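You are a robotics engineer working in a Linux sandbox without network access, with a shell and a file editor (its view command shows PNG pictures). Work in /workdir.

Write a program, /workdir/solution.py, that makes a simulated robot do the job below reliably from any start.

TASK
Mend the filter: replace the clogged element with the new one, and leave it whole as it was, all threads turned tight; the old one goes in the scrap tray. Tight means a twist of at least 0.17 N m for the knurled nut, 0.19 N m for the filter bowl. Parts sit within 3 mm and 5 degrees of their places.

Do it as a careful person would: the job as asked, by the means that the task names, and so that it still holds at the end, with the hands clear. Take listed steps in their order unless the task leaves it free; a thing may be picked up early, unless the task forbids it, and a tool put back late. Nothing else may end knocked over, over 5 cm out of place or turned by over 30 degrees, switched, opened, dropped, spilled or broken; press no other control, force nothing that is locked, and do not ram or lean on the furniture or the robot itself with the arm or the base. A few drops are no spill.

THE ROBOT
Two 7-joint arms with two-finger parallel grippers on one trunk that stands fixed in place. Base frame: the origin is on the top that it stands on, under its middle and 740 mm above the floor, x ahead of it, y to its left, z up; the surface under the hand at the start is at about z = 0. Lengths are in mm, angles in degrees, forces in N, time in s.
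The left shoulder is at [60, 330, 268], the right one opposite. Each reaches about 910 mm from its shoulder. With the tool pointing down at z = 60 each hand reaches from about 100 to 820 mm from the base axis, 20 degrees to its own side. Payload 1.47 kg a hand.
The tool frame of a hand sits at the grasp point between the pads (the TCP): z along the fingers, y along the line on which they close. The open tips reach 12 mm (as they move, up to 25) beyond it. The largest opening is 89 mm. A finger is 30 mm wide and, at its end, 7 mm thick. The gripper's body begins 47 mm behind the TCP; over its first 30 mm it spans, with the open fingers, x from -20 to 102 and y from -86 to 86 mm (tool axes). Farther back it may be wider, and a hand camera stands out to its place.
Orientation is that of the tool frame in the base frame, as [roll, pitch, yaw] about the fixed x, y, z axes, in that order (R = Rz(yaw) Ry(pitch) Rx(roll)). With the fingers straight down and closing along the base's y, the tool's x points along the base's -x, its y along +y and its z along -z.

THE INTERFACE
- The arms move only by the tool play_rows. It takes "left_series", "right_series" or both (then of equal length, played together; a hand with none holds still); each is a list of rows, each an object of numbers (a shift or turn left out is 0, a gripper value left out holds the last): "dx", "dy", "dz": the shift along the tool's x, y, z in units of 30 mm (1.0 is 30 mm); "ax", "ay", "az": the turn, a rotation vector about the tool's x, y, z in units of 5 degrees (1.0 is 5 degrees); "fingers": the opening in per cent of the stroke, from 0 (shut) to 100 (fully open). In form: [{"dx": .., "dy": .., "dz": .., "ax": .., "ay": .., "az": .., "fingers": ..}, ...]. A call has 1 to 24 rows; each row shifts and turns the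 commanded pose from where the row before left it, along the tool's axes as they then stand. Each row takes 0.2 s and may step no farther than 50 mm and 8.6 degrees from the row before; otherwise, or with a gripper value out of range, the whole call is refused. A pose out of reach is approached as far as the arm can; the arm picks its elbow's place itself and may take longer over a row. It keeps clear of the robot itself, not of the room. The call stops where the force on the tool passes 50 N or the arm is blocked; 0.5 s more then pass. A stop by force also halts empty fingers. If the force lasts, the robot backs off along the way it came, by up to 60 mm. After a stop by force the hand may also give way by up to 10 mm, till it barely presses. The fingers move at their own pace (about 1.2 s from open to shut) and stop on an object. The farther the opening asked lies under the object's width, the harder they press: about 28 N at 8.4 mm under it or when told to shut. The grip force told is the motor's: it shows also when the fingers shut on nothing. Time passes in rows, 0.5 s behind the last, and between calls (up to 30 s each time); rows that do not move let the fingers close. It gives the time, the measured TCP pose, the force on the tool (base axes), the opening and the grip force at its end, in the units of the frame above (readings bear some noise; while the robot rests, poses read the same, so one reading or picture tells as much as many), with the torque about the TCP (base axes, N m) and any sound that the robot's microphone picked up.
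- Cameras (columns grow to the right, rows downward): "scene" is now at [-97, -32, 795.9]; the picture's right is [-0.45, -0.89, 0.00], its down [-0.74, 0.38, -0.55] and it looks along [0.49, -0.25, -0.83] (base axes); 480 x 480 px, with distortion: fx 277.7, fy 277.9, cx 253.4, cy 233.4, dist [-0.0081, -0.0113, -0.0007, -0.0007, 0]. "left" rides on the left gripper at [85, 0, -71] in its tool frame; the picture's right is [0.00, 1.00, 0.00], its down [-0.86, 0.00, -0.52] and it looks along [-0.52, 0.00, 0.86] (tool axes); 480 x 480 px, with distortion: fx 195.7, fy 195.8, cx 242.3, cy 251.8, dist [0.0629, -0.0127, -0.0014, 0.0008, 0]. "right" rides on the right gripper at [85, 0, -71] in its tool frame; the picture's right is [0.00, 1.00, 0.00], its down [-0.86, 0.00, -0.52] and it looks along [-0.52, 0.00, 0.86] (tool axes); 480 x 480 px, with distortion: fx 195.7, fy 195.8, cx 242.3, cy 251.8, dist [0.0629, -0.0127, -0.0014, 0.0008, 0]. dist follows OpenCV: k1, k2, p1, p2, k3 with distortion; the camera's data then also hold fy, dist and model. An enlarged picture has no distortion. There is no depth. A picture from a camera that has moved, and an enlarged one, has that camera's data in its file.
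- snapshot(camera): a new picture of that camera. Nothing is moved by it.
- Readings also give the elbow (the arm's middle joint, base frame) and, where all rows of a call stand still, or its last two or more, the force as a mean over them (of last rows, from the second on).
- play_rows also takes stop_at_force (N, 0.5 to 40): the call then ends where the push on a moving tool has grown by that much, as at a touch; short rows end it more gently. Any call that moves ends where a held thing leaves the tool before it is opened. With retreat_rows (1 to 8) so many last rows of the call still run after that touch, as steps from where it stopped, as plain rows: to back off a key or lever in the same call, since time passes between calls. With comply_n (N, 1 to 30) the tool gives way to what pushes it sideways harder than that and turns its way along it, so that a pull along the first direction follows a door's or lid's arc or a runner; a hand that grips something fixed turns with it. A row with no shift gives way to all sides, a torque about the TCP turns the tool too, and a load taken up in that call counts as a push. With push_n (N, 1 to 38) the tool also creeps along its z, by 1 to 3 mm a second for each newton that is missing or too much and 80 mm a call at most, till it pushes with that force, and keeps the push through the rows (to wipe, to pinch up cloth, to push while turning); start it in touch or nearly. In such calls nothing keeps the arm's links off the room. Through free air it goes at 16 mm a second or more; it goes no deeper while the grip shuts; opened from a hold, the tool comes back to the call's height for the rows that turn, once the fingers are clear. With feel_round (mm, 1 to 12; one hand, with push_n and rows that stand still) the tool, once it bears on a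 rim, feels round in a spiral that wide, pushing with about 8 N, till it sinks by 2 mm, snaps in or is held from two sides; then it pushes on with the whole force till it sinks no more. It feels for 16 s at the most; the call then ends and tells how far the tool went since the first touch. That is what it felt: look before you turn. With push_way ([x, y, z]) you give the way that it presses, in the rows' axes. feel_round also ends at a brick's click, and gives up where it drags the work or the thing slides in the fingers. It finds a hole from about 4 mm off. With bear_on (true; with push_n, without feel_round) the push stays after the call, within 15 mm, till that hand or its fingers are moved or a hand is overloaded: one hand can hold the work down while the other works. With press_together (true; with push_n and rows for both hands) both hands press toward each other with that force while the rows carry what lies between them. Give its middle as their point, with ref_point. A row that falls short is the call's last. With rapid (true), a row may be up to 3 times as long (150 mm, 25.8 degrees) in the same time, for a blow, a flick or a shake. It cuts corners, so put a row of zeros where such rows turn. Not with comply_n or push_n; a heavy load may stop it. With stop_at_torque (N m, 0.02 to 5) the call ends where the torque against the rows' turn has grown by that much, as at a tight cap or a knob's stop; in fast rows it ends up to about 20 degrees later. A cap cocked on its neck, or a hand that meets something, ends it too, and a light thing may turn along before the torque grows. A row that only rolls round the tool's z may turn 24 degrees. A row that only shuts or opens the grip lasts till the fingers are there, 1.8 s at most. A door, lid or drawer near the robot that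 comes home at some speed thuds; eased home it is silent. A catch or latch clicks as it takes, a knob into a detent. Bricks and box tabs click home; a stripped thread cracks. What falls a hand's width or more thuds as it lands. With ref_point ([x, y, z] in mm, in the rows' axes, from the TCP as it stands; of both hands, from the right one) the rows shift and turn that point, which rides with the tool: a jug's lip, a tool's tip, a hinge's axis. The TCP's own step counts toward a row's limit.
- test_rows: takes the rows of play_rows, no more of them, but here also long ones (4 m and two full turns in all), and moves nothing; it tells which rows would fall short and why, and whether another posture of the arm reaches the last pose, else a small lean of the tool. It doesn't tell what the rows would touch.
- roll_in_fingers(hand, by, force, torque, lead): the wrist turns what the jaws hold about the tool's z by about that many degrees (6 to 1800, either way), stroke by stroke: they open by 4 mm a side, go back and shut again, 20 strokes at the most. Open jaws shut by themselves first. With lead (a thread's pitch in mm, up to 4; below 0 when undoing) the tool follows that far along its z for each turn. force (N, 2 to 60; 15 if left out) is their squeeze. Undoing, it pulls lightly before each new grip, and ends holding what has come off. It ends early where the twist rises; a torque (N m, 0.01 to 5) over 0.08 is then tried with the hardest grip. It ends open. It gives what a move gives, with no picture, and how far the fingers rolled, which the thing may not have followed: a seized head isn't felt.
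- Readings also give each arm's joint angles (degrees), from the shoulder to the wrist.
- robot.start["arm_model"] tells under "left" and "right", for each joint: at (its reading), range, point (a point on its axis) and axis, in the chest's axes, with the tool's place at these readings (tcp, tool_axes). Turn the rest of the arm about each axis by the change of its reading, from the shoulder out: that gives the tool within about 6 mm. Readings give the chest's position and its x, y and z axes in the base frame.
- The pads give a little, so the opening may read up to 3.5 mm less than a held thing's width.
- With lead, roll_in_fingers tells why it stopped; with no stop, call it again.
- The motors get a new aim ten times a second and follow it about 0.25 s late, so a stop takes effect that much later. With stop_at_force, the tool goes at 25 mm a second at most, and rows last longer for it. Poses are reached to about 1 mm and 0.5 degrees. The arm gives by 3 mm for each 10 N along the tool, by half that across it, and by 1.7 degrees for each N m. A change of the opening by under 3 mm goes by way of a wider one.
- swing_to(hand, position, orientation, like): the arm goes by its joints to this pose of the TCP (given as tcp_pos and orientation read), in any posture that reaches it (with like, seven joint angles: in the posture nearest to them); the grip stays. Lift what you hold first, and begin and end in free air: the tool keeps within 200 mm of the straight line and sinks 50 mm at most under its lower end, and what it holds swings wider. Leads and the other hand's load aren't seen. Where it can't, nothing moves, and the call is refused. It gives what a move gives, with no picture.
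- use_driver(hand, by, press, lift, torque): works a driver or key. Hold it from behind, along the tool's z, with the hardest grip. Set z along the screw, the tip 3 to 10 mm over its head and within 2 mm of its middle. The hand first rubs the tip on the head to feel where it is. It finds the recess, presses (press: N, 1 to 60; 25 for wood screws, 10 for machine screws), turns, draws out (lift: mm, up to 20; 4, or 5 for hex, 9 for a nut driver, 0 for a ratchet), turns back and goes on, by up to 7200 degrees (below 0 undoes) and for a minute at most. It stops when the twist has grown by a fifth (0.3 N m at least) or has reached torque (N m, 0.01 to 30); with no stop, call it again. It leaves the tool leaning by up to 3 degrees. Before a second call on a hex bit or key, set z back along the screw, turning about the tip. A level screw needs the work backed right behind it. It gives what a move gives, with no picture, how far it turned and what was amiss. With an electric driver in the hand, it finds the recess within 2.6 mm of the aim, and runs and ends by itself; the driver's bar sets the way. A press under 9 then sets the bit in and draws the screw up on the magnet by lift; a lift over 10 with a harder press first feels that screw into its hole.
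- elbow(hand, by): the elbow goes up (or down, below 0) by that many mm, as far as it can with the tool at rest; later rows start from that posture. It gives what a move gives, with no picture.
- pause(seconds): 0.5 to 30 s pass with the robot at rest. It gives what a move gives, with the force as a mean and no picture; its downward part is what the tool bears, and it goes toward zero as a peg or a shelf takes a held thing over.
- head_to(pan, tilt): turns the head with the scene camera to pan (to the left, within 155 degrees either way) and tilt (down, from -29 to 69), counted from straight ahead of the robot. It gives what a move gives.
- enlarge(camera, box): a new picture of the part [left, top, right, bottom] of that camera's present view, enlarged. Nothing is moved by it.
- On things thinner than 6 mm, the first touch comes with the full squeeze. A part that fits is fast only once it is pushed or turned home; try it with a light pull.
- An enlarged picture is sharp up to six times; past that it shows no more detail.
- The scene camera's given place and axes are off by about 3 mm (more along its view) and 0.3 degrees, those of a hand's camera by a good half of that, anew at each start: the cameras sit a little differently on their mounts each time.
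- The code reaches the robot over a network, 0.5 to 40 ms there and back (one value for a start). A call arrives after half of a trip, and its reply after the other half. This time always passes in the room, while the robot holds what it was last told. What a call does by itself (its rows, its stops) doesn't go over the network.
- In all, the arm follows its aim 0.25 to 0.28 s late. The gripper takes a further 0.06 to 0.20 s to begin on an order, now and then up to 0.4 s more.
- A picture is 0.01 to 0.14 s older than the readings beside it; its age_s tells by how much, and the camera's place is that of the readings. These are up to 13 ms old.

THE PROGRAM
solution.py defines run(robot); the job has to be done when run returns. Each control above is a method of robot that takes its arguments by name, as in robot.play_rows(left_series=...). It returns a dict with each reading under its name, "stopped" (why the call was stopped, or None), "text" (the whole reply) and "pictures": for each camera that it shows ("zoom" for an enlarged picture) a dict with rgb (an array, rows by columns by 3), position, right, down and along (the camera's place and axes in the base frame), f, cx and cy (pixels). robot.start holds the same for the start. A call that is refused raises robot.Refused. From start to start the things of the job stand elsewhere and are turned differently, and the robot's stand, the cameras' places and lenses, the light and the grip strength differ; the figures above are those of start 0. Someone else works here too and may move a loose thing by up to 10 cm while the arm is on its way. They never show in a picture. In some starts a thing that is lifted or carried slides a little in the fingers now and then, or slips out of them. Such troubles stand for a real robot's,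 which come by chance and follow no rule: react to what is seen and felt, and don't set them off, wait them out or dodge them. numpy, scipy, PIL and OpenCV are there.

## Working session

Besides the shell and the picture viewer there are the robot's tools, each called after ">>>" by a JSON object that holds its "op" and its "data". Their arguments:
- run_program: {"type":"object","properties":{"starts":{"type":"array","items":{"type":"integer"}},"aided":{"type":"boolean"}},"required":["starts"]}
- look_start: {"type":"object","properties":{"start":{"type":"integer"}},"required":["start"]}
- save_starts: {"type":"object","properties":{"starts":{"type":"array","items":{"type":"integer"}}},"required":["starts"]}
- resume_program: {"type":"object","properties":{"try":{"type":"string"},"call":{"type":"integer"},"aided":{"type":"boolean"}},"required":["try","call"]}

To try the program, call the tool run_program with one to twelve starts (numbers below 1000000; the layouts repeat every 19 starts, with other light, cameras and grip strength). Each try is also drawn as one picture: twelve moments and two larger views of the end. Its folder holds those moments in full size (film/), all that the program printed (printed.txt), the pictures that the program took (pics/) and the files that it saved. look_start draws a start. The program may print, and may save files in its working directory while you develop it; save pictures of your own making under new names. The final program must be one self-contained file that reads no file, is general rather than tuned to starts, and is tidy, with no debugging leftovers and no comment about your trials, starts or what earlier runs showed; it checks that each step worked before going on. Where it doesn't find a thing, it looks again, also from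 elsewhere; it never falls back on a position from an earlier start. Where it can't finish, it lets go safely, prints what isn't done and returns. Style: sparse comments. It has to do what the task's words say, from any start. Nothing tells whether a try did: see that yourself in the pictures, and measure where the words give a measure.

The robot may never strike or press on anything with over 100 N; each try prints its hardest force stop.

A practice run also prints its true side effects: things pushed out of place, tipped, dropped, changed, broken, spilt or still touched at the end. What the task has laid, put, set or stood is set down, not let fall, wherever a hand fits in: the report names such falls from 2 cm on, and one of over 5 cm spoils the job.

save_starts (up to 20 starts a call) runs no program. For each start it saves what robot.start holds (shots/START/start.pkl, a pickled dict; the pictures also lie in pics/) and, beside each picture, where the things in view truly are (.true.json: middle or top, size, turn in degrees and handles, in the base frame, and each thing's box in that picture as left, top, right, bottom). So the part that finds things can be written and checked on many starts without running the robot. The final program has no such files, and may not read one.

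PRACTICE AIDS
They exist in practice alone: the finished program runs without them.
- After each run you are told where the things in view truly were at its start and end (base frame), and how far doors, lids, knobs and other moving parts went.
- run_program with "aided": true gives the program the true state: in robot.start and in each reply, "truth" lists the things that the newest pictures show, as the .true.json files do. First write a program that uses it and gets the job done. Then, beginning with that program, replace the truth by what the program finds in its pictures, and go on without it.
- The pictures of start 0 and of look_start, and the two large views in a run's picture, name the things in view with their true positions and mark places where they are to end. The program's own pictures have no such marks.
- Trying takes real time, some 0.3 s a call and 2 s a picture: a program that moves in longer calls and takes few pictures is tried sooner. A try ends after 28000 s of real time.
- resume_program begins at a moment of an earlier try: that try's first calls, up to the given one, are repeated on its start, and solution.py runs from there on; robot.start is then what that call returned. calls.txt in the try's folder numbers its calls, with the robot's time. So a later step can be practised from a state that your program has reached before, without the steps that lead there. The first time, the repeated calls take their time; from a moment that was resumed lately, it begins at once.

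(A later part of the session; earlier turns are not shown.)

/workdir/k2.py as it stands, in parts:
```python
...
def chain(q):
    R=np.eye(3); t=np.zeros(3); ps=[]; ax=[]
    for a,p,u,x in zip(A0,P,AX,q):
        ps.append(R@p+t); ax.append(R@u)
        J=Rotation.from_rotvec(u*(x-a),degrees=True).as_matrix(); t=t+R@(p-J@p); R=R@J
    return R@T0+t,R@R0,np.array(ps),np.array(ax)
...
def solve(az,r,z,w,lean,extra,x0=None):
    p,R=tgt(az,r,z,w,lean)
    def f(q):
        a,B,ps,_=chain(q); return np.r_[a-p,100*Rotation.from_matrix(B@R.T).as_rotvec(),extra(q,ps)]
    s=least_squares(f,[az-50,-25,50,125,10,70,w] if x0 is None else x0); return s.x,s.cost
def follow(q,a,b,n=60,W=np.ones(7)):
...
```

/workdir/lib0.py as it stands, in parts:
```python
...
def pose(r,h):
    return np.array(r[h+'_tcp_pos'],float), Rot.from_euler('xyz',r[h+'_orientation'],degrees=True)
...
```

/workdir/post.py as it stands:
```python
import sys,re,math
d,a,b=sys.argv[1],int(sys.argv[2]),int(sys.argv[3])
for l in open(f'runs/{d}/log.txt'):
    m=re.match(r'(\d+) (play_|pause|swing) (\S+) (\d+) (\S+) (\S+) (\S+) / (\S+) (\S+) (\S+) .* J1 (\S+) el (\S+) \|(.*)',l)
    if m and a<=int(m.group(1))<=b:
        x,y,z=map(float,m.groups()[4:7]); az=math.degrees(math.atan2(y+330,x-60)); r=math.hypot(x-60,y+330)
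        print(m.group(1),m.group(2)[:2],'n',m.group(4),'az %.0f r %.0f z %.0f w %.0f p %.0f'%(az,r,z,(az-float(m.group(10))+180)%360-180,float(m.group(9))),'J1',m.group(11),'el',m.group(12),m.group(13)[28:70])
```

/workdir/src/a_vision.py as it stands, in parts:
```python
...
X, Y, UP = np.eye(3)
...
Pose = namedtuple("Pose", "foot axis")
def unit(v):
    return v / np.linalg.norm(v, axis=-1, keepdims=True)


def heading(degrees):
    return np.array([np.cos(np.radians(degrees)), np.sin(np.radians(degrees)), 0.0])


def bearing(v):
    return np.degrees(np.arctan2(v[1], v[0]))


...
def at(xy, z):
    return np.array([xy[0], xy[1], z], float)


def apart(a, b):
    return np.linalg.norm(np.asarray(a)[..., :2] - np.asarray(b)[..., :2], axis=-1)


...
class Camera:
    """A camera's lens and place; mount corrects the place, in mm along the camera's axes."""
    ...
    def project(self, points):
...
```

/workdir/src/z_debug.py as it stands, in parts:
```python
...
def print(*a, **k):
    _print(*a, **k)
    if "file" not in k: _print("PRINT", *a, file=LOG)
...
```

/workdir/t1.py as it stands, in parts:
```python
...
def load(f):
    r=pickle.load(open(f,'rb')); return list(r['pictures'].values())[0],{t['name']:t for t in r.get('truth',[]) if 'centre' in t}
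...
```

View /workdir/pics/oldnew.png

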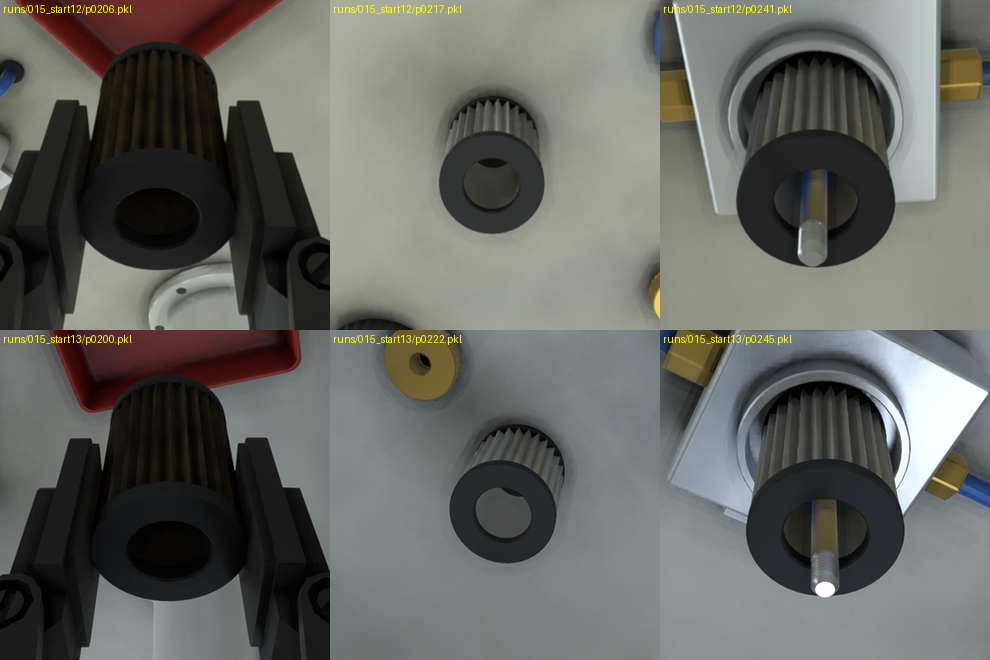

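```bash
cd /workdir && cat > k6.py <<'EOF'
from k5 import *
def show(q): return f"J2 {q[1]:.0f} J4 {q[3]:.0f} J7 {q[6]:.0f} e{np.round(chain(q)[2][3]).astype(int)}"
for az,r in ((45,247),(45,318),(38,285),(24,302),(5,276),(32,326)):
  for w0,w1,L in ((105,-87,185),(-87,105,110)):
    left=heading(az+90); q,c=solve(az,r,160,w0,0,lambda q,ps:(ps[3]-P[1])@left-L)
    q=follow(q,np.array([az,r,160,w0,0]),np.array([az,r,110,w0,0]),10); out=[show(q)]
    for k in range(12):
        q=follow(q,np.array([az,r,110,w0,0]),np.array([az,r,110,w1,0]),19)
        if k in (0,11): out.append(show(q))
        q=follow(q,np.array([az,r,110,w1,0]),np.array([az,r,110,w0,0]),19)
    print(az,r,w0,' | '.join(out))
EOF
python k6.py; for r in 015_start12 015_start13; do python post.py $r 500 640 | awk '$10>100 || $10<-80' | awk 'NR%9==0' | cut -c1-70; done | head -30
```

```text
45 247 105 J2 -51 J4 167 J7 72 e[-147 -290  478] | J2 -37 J4 170 J7 -94 e[ -57 -398  533] | J2 -37 J4 170 J7 -94 e[ -57 -398  533]
45 247 -87 J2 -41 J4 169 J7 -107 e[-100 -351  518] | J2 -67 J4 165 J7 61 e[-182 -227  408] | J2 -71 J4 164 J7 59 e[-186 -212  386]
45 318 105 J2 -40 J4 154 J7 71 e[ -87 -231  507] | J2 -21 J4 157 J7 -99 e[  -9 -320  557] | J2 -20 J4 157 J7 -96 e[   0 -330  560]
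45 318 -87 J2 -25 J4 156 J7 -107 e[ -34 -293  548] | J2 -55 J4 152 J7 61 e[-122 -180  450] | J2 -58 J4 152 J7 60 e[-126 -172  438]
38 285 105 J2 -44 J4 160 J7 71 e[-103 -236  499] | J2 -28 J4 163 J7 -98 e[ -34 -341  550] | J2 -27 J4 163 J7 -96 e[ -29 -347  551]
38 285 -87 J2 -32 J4 162 J7 -107 e[ -61 -303  539] | J2 -59 J4 158 J7 61 e[-131 -178  438] | J2 -62 J4 158 J7 60 e[-135 -167  423]
24 302 105 J2 -42 J4 157 J7 71 e[ -58 -192  504] | J2 -24 J4 160 J7 -99 e[ -17 -306  555] | J2 -23 J4 160 J7 -96 e[ -13 -315  556]
24 302 -87 J2 -28 J4 159 J7 -107 e[ -32 -268  544] | J2 -56 J4 155 J7 61 e[ -72 -131  446] | J2 -59 J4 155 J7 60 e[ -73 -121  433]
5 276 105 J2 -45 J4 162 J7 71 e[ -37 -163  495] | J2 -30 J4 164 J7 -97 e[ -36 -292  547] | J2 -29 J4 164 J7 -96 e[ -35 -298  548]
5 276 -87 J2 -34 J4 164 J7 -107 e[ -38 -242  535] | J2 -60 J4 160 J7 61 e[-27 -98 433] | J2 -64 J4 159 J7 59 e[-24 -86 416]
32 326 105 J2 -39 J4 152 J7 71 e[ -54 -195  508] | J2 -20 J4 155 J7 -99 e[   3 -300  559] | J2 -18 J4 155 J7 -96 e[   9 -312  561]
32 326 -87 J2 -24 J4 154 J7 -107 e[ -15 -270  550] | J2 -55 J4 151 J7 61 e[ -76 -138  450] | J2 -57 J4 150 J7 60 e[ -79 -129  438]
508 pl n 1 az 5 r 277 z 128 w -87 p 0 J1 -15.3 el -277.8 
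517 pl n 1 az 6 r 277 z 127 w 106 p 0 J1 -51.2 el -135.2 
526 pl n 1 az 5 r 277 z 126 w -87 p -0 J1 -16.1 el -277.1 
535 pl n 1 az 5 r 276 z 124 w 105 p 0 J1 -50.6 el -138.0 
544 pl n 1 az 5 r 277 z 123 w -87 p -0 J1 -15.3 el -277.9 
553 pl n 1 az 5 r 276 z 122 w 106 p 0 J1 -49.9 el -146.2 
562 pl n 1 az 5 r 276 z 123 w -87 p -0 J1 -13.6 el -287.8 
571 pl n 1 az 5 r 277 z 121 w -31 p 0 J1 -23.8 el -252.1 
580 pl n 1 az 5 r 277 z 121 w -2 p 1 J1 -29.8 el -233.9 
593 pl n 2 az 59 r 260 z 145 w 10 p 0 J1 -16.4 el -203.0 
608 pl n 1 az 5 r 277 z 121 w -87 p -0 J1 -19.3 el -267.2 
617 pl n 24 az 5 r 276 z 108 w 105 p 0 J1 -51.2 el -139.6 
626 pl n 9 az 5 r 276 z 106 w -87 p 0 J1 -17.9 el -276.6 
635 pl n 24 az 5 r 276 z 105 w 105 p 0 J1 -50.7 el -145.9 
```

```bash
cd /workdir && cp -r src src_015 && cat > src/b_arm.py <<'EOF'


class Setback(Exception):
    """A step went wrong in a way that another try may mend."""


class Stuck(Exception):
    """The job can't go on."""


def attitude(yaw, lean=0.0):
    """Fingers down, camera toward yaw; a lean lowers the camera's side."""
    return Rotation.from_euler("xyz", [180, 0, yaw], degrees=True) * Rotation.from_euler("y", -lean, degrees=True)


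def wrapped(degrees):
    return (degrees + 180) % 360 - 180


def tip_reach(opening):
    """How far the finger tips stand beyond the TCP."""
    return np.sqrt(55 ** 2 - (opening / 2 - 9) ** 2) - 30


def hand_points(opening):
    """Points on the hull of the hand and wrist, in the tool frame."""
    tip, half = tip_reach(opening), opening / 2
    points = [(x, side * (half + out), z) for x in (-15, 0, 15) for side in (-1, 1)
              for out, z in ((0, tip), (8, tip), (16, tip - 18), (24, tip - 35))]
    points += [(x, y, -47) for x in (-20, 10, 40, 70, 102) for y in (-86, -57, -28, 0, 28, 57, 86)]
    points += [(x, y, z) for x, z in ((-45, -95), (120, -95), (-50, -145), (-55, -190), (55, -190), (-65, -250))
               for y in (-50, 0, 50)]
    return np.array(points, float)


class Chain:
    """An arm's joints, from the robot's own model of them."""

    def __init__(self, model, chest):
        self.rest, self.axes = np.array(model["at"]), unit(np.array(model["axis"]))
        self.points, self.tcp = np.array(model["point"]) + chest, np.array(model["tcp"]) + chest
        self.tool = np.array(model["tool_axes"]).T
        # Keep off the joints' stops, and off the straight shoulder and wrist.
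        self.limits = np.array(model["range"], float).T + [[7], [-7]]
        self.limits[1, 1], self.limits[0, 5] = -8, 15

    def frames(self, angles):
        turn, shift, points = np.eye(3), np.zeros(3), []
        for point, spin in zip(self.points, self.axes * np.radians(angles - self.rest)[:, None]):
            points.append(turn @ point + shift)
            turn = turn @ cv2.Rodrigues(spin)[0]
            shift = points[-1] - turn @ point
        return turn @ self.tcp + shift, turn @ self.tool, np.array(points)

    def posture(self, tcp, yaw, lean):
        """Joint angles that keep the right elbow up, in from the wall and off the trunk; and how strained they are."""
        wanted = attitude(yaw, lean).as_matrix()
        azimuth = bearing(tcp - 250 * wanted[:, 2] - self.points[0])
        inward = heading(azimuth + 90)
        # In rows the elbow follows the wrist's turn by about this much.
        drift = 0.5 * np.clip(azimuth - yaw - 10, -100, 100) * inward

        def misfit(angles):
            place, turn, points = self.frames(angles)
            elbow = points[3] - points[0]
            room = np.array([(elbow - drift)[1], elbow[2] - 150, np.hypot(*points[3, :2]) - 180])
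            return np.r_[place - tcp, 200 * (turn - wanted).ravel(),
                         0.01 * ((elbow - drift) @ inward - 135), 0.03 * np.minimum(room, 0)]

        guess = np.clip([azimuth - 50, -35, 50, 140, 20, 70, azimuth - yaw], *(self.limits + [[1], [-1]]))
        found = least_squares(misfit, guess, bounds=self.limits, xtol=1e-4, ftol=1e-4, max_nfev=60)
        return found.x, np.linalg.norm(found.fun)


class Arm:
    """One arm. It keeps the commanded pose, from which the rows count."""
    STROKE = 89.0

    def __init__(self, robot, side):
        self.robot, self.side, self.reply = robot, side, robot.start
        self.chain = Chain(robot.start["arm_model"][side], robot.start["chest position"])
        self.shoulder = at(self.chain.points[0], 0)
        self.holding = False
        self.take_measured_pose()
        picture = robot.start["pictures"][side]
        back = self.attitude.inv()
        self.lens = {**picture, **{key: back.apply(picture[key]) for key in ("right", "down", "along")},
                     "position": back.apply(picture["position"] - self.position)}

    def reading(self, name):
        return np.array(self.reply[f"{self.side}_{name}"], float)

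    @property
    def position(self):
        return self.reading("tcp_pos")

    @property
    def attitude(self):
        return Rotation.from_euler("xyz", self.reading("orientation"), degrees=True)

    @property
    def stopped(self):
        return self.reply["stopped"] or ""

    def to_base(self, pose):
        return Pose(self.position + self.attitude.apply(pose.foot), self.attitude.apply(pose.axis))

    def to_tool(self, pose):
        back = self.attitude.inv()
        return Pose(back.apply(pose.foot - self.position), back.apply(pose.axis))

    def azimuth(self, point):
        return bearing(at(point, 0) - self.shoulder)

    def take_measured_pose(self):
        self.aim, self.turn = self.position, self.attitude
        about = self.azimuth(self.aim) - self.reading("joint angles")[6]
        self.yaw = about + wrapped(bearing(self.turn.apply(Y)) + 90 - about)
        self.lean = np.degrees(np.arctan2(-self.turn.apply(X)[2], -self.turn.apply(UP)[2]))

    def path(self, target, yaw, lean, point=np.zeros(3), step=35.0, turns=(8.0, 8.0)):
        """Stations (TCP, yaw, lean) on which a point of the tool goes round the shoulder to the target."""
        start = self.aim + self.turn.apply(point), self.yaw, self.lean
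        ends = np.array([[self.azimuth(p), apart(p, self.shoulder), p[2], *angles]
                         for p, *angles in (start, (target, yaw, lean))])
        change = abs(ends[1] - ends[0])
        length = np.linalg.norm([np.radians(change[0]) * ends[:, 1].max(), change[1], change[2]])
        count = int(np.ceil(max(1, length / step, np.hypot(*change[3:] / turns) - 0.01)))
        return [(at(self.shoulder + reach * heading(azimuth), z) - attitude(*angles).apply(point), *angles)
                for azimuth, reach, z, *angles in np.linspace(*ends, count + 1)[1:]]

    def rows(self, stations):
        rows, place, turn = [], self.aim, self.turn
        for target, yaw, lean in stations:
            shift = turn.inv().apply(target - place) / 30
            spin = (turn.inv() * attitude(yaw, lean)).as_rotvec(degrees=True) / 5
            parts = int(np.ceil(max(np.linalg.norm(spin) / 1.7, np.linalg.norm(shift) / 1.6, 1)))
            for _ in range(parts):
                rows.append(dict(zip(("dx", "dy", "dz", "ax", "ay", "az"), (np.r_[shift, spin] / parts).tolist())))
                shift = Rotation.from_rotvec(-5 * spin / parts, degrees=True).apply(shift)
            place, turn = target, attitude(yaw, lean)
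        return rows

    def play(self, rows, **options):
        """Play rows; True if they all ran."""
        for i in range(0, len(rows), 24):
            self.reply = self.robot.play_rows(**{f"{self.side}_series": rows[i:i + 24]}, **options)
            if self.stopped or "out of reach" in self.reply["text"]:
                return False
        return True

    def check(self, went_well=True):
        """Raise if the part is lost or the last move was cut short."""
        if not went_well:
            self.take_measured_pose()
        if self.holding and (self.reading("opening") < self.holding - 5 or self.reading("finger_force") < 5
                             or "left the tool" in self.stopped):
            self.open(self.holding + 10)
            raise Setback("the part slipped out of the fingers")
        if not went_well:
            raise Setback(f"the arm was held up ({self.stopped or 'out of reach'})")

    def move(self, target, yaw=None, lean=None, point=np.zeros(3), step=35.0, **options):
        """Bring a point of the tool to the target by rows; False if a force or torque asked for ended that."""
        yaw, lean = self.yaw if yaw is None else yaw, self.lean if lean is None else lean
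        stations = self.path(target, yaw, lean, point, step)
        arrived = self.play(self.rows(stations), **options)
        if arrived:
            self.aim, self.turn, self.yaw, self.lean = stations[-1][0], attitude(yaw, lean), yaw, lean
        elif "row's line" in self.stopped and abs(yaw - self.yaw) + abs(lean - self.lean) < 1:
            way = unit(stations[-1][0] - self.aim)
            self.aim, self.turn = self.aim + way * ((self.position - self.aim) @ way), attitude(yaw, lean)
        else:
            self.take_measured_pose()
        self.check(arrived or "asked" in self.stopped)
        return arrived

    def swing(self, target, yaw, lean=0.0):
        """Go by the joints, in hops so short that the tool stays on its path."""
        turns = 3000 / (30 + max(abs(lean), abs(self.lean))), 20.0
        for tcp, *angles in self.path(target, yaw, lean, step=130.0, turns=turns):
            self.reply = self.robot.swing_to(hand=self.side, position=tcp.tolist(),
                                             orientation=attitude(*angles).as_euler("xyz", degrees=True).tolist(),
                                             like=self.chain.posture(tcp, *angles)[0].tolist())
            self.aim, self.turn, (self.yaw, self.lean) = tcp, attitude(*angles), angles
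            self.check(not self.stopped)

    def can_reach(self, target):
        rows = self.rows(self.path(target, self.yaw, self.lean))
        return "every row is in reach" in self.robot.test_rows(**{f"{self.side}_series": rows})["text"]

    def roll(self, degrees):
        """Turn about the fingers' axis, anticlockwise from above."""
        count = int(np.ceil(abs(degrees) / 23.5))
        if count:
            self.check(self.play([{"az": float(-degrees / count / 5)}] * count))
        self.yaw += degrees
        self.turn = self.turn * Rotation.from_euler("z", -degrees, degrees=True)

    def feel_down(self):
        """Feel round for the hole and push the held part down it."""
        self.play([{}] * 2, push_n=10.0, feel_round=4.0, push_way=self.turn.inv().apply(-UP).tolist())
        self.take_measured_pose()
        self.check()

    def twist(self, torque, pitch):
        """Screw on what the fingers hold, and let go; True if the twist rose to that torque."""
        self.holding = False
        self.reply = self.robot.roll_in_fingers(hand=self.side, by=60, force=30, torque=torque, lead=pitch)
        self.take_measured_pose()
        return "rose to the torque" in self.stopped

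    def open(self, opening):
        self.holding = False
        if not self.play([{"fingers": min(100.0, 100 * opening / self.STROKE)}]):
            self.take_measured_pose()

    def shut(self, width):
        """Close the fingers; True if they stop on a thing of that width."""
        self.play([{"fingers": 0.0}])
        for _ in range(3):
            if self.reading("opening") < width + 1 and self.reading("finger_force") > 12:
                break
            self.play([{}] * 2)
        self.holding = -4 < self.reading("opening") - width < 3 and width
        return bool(self.holding)

    def snapshot(self):
        return self.robot.snapshot(camera=self.side)["pictures"][self.side]

    def zoom(self, points):
        """An enlarged picture that takes in these points."""
        camera = Camera(self.lens)
        uv = camera.project(self.attitude.inv().apply(points - self.position))
        uv = uv[np.isfinite(uv).all(1)]
        if not len(uv):
            raise Setback("the camera doesn't see that place")
        half = np.clip(np.ptp(uv, axis=0).max() / 2 + 3, 45, camera.size / 2 - 1)
        centre = np.clip((uv.min(0) + uv.max(0)) / 2, half, camera.size - half)
        box = np.r_[centre - half, centre + half].round().astype(int).tolist()
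        return self.robot.enlarge(camera=self.side, box=box)["pictures"]["zoom"]
EOF
cat > k7.py <<'EOF'
from k2 import *
C=Chain(M,np.array([0,0,268.]))
def PP(az,r,z,w,lean=0): return C.posture(at(S+r*heading(az),z),az-w,lean)
def show(q): return f"J2 {q[1]:.0f} J4 {q[3]:.0f} e{np.round(chain(q)[2][3]).astype(int)}"
for az,r in ((45,247),(45,318),(38,285),(5,276)):
  for w0,w1 in ((105,-87),(-87,105)):
    q,c=PP(az,r,160,w0)
    q=follow(q,np.array([az,r,160,w0,0]),np.array([az,r,110,w0,0]),10); out=[show(q)]
    q=follow(q,np.array([az,r,110,w0,0]),np.array([az,r,110,w1,0]),19); out.append(show(q))
    print(az,r,w0,round(c,1),' | '.join(out))
for az in (40,75):
  for r in (300,350,400,470):
    out=[]
    for w in (-80,10,120):
        q,c=PP(az,r,150,w); q2=follow(q,np.array([az,r,150,w,0]),np.array([az,r,25,w,0]),6); q3=follow(q2,np.array([az,r,25,w,0]),np.array([az,r,150,w,0]),8)
        out.append(f"{c:.1f} y{chain(q)[2][3][1]:.0f} {show(q2)} y{chain(q3)[2][3][1]:.0f}")
    print(az,r,' | '.join(out))
import glob
print([ (round(d['right_joint angles'][6]),round(d['right_joint angles'][1]),round(d['right_joint angles'][4])) for d in (pickle.load(open(f'shots/{s}/start.pkl','rb')) for s in range(19))])
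EOF
python k7.py
```

```text
45 247 105 0.0 J2 -51 J4 167 e[-146 -292  480] | J2 -37 J4 170 e[ -55 -400  533]
45 247 -87 0.2 J2 -40 J4 169 e[ -95 -356  521] | J2 -65 J4 165 e[-179 -233  416]
45 318 105 0.0 J2 -39 J4 154 e[ -85 -233  509] | J2 -21 J4 157 e[  -8 -321  558]
45 318 -87 0.0 J2 -23 J4 156 e[ -19 -309  554] | J2 -46 J4 153 e[-104 -207  484]
38 285 105 0.0 J2 -43 J4 160 e[-102 -239  501] | J2 -27 J4 163 e[ -33 -342  551]
38 285 -87 0.0 J2 -30 J4 162 e[ -48 -321  545] | J2 -52 J4 159 e[-121 -203  467]
5 276 105 0.1 J2 -43 J4 162 e[ -37 -179  505] | J2 -29 J4 164 e[ -35 -302  549]
5 276 -87 0.0 J2 -32 J4 164 e[ -37 -263  541] | J2 -54 J4 160 e[ -32 -123  461]
40 300 0.0 y-317 J2 -6 J4 163 e[  67 -293  563] y-313 | 0.0 y-279 J2 -10 J4 163 e[  49 -273  560] y-276 | 0.0 y-233 J2 -24 J4 160 e[  -5 -218  536] y-237
40 350 0.0 y-281 J2 7 J4 154 e[ 134 -311  556] y-263 | 0.0 y-243 J2 -11 J4 153 e[  77 -239  551] y-300 | 0.0 y-199 J2 -31 J4 150 e[   8 -173  515] y-207
40 400 0.0 y-249 J2 -20 J4 142 e[  81 -195  532] y-243 | 0.0 y-211 J2 -27 J4 141 e[  58 -171  520] y-227 | 0.1 y-176 J2 -37 J4 139 e[  25 -138  492] y-184
40 470 0.0 y-207 J2 -34 J4 126 e[  92 -139  494] y-210 | 0.1 y-174 J2 -39 J4 125 e[  75 -121  480] y-178 | 0.5 y-169 J2 -40 J4 125 e[  72 -118  477] y-173
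75 300 0.9 y-359 J2 -17 J4 161 e[ -21 -281  550] y-360 | 0.7 y-343 J2 -31 J4 159 e[ -85 -271  521] y-345 | 0.5 y-324 J2 -45 J4 157 e[-145 -265  474] y-327
75 350 0.0 y-337 J2 7 J4 154 e[ 110 -271  556] y-329 | 0.0 y-320 J2 -11 J4 153 e[  22 -246  551] y-345 | 0.0 y-298 J2 -31 J4 150 e[ -73 -231  515] y-303
75 400 0.0 y-288 J2 -20 J4 142 e[   0 -207  532] y-286 | 0.0 y-272 J2 -27 J4 141 e[ -33 -201  520] y-279 | 0.0 y-250 J2 -40 J4 139 e[ -91 -191  483] y-254
75 470 0.0 y-226 J2 -34 J4 126 e[ -23 -155  494] y-227 | 0.0 y-210 J2 -40 J4 125 e[ -51 -150  477] y-212 | 0.0 y-189 J2 -50 J4 124 e[ -92 -142  442] y-190
[(144, -35, 8), (135, -63, 21), (138, -45, 15), (141, -42, 11), (138, -44, 16), (134, -58, 16), (140, -31, 11), (134, -63, 28), (134, -65, 31), (138, -38, 14), (146, -33, 18), (136, -60, 21), (152, -32, 13), (137, -60, 21), (136, -60, 17), (143, -41, 12), (148, -25, 12), (124, -57, 37), (144, -40, 13)]
```

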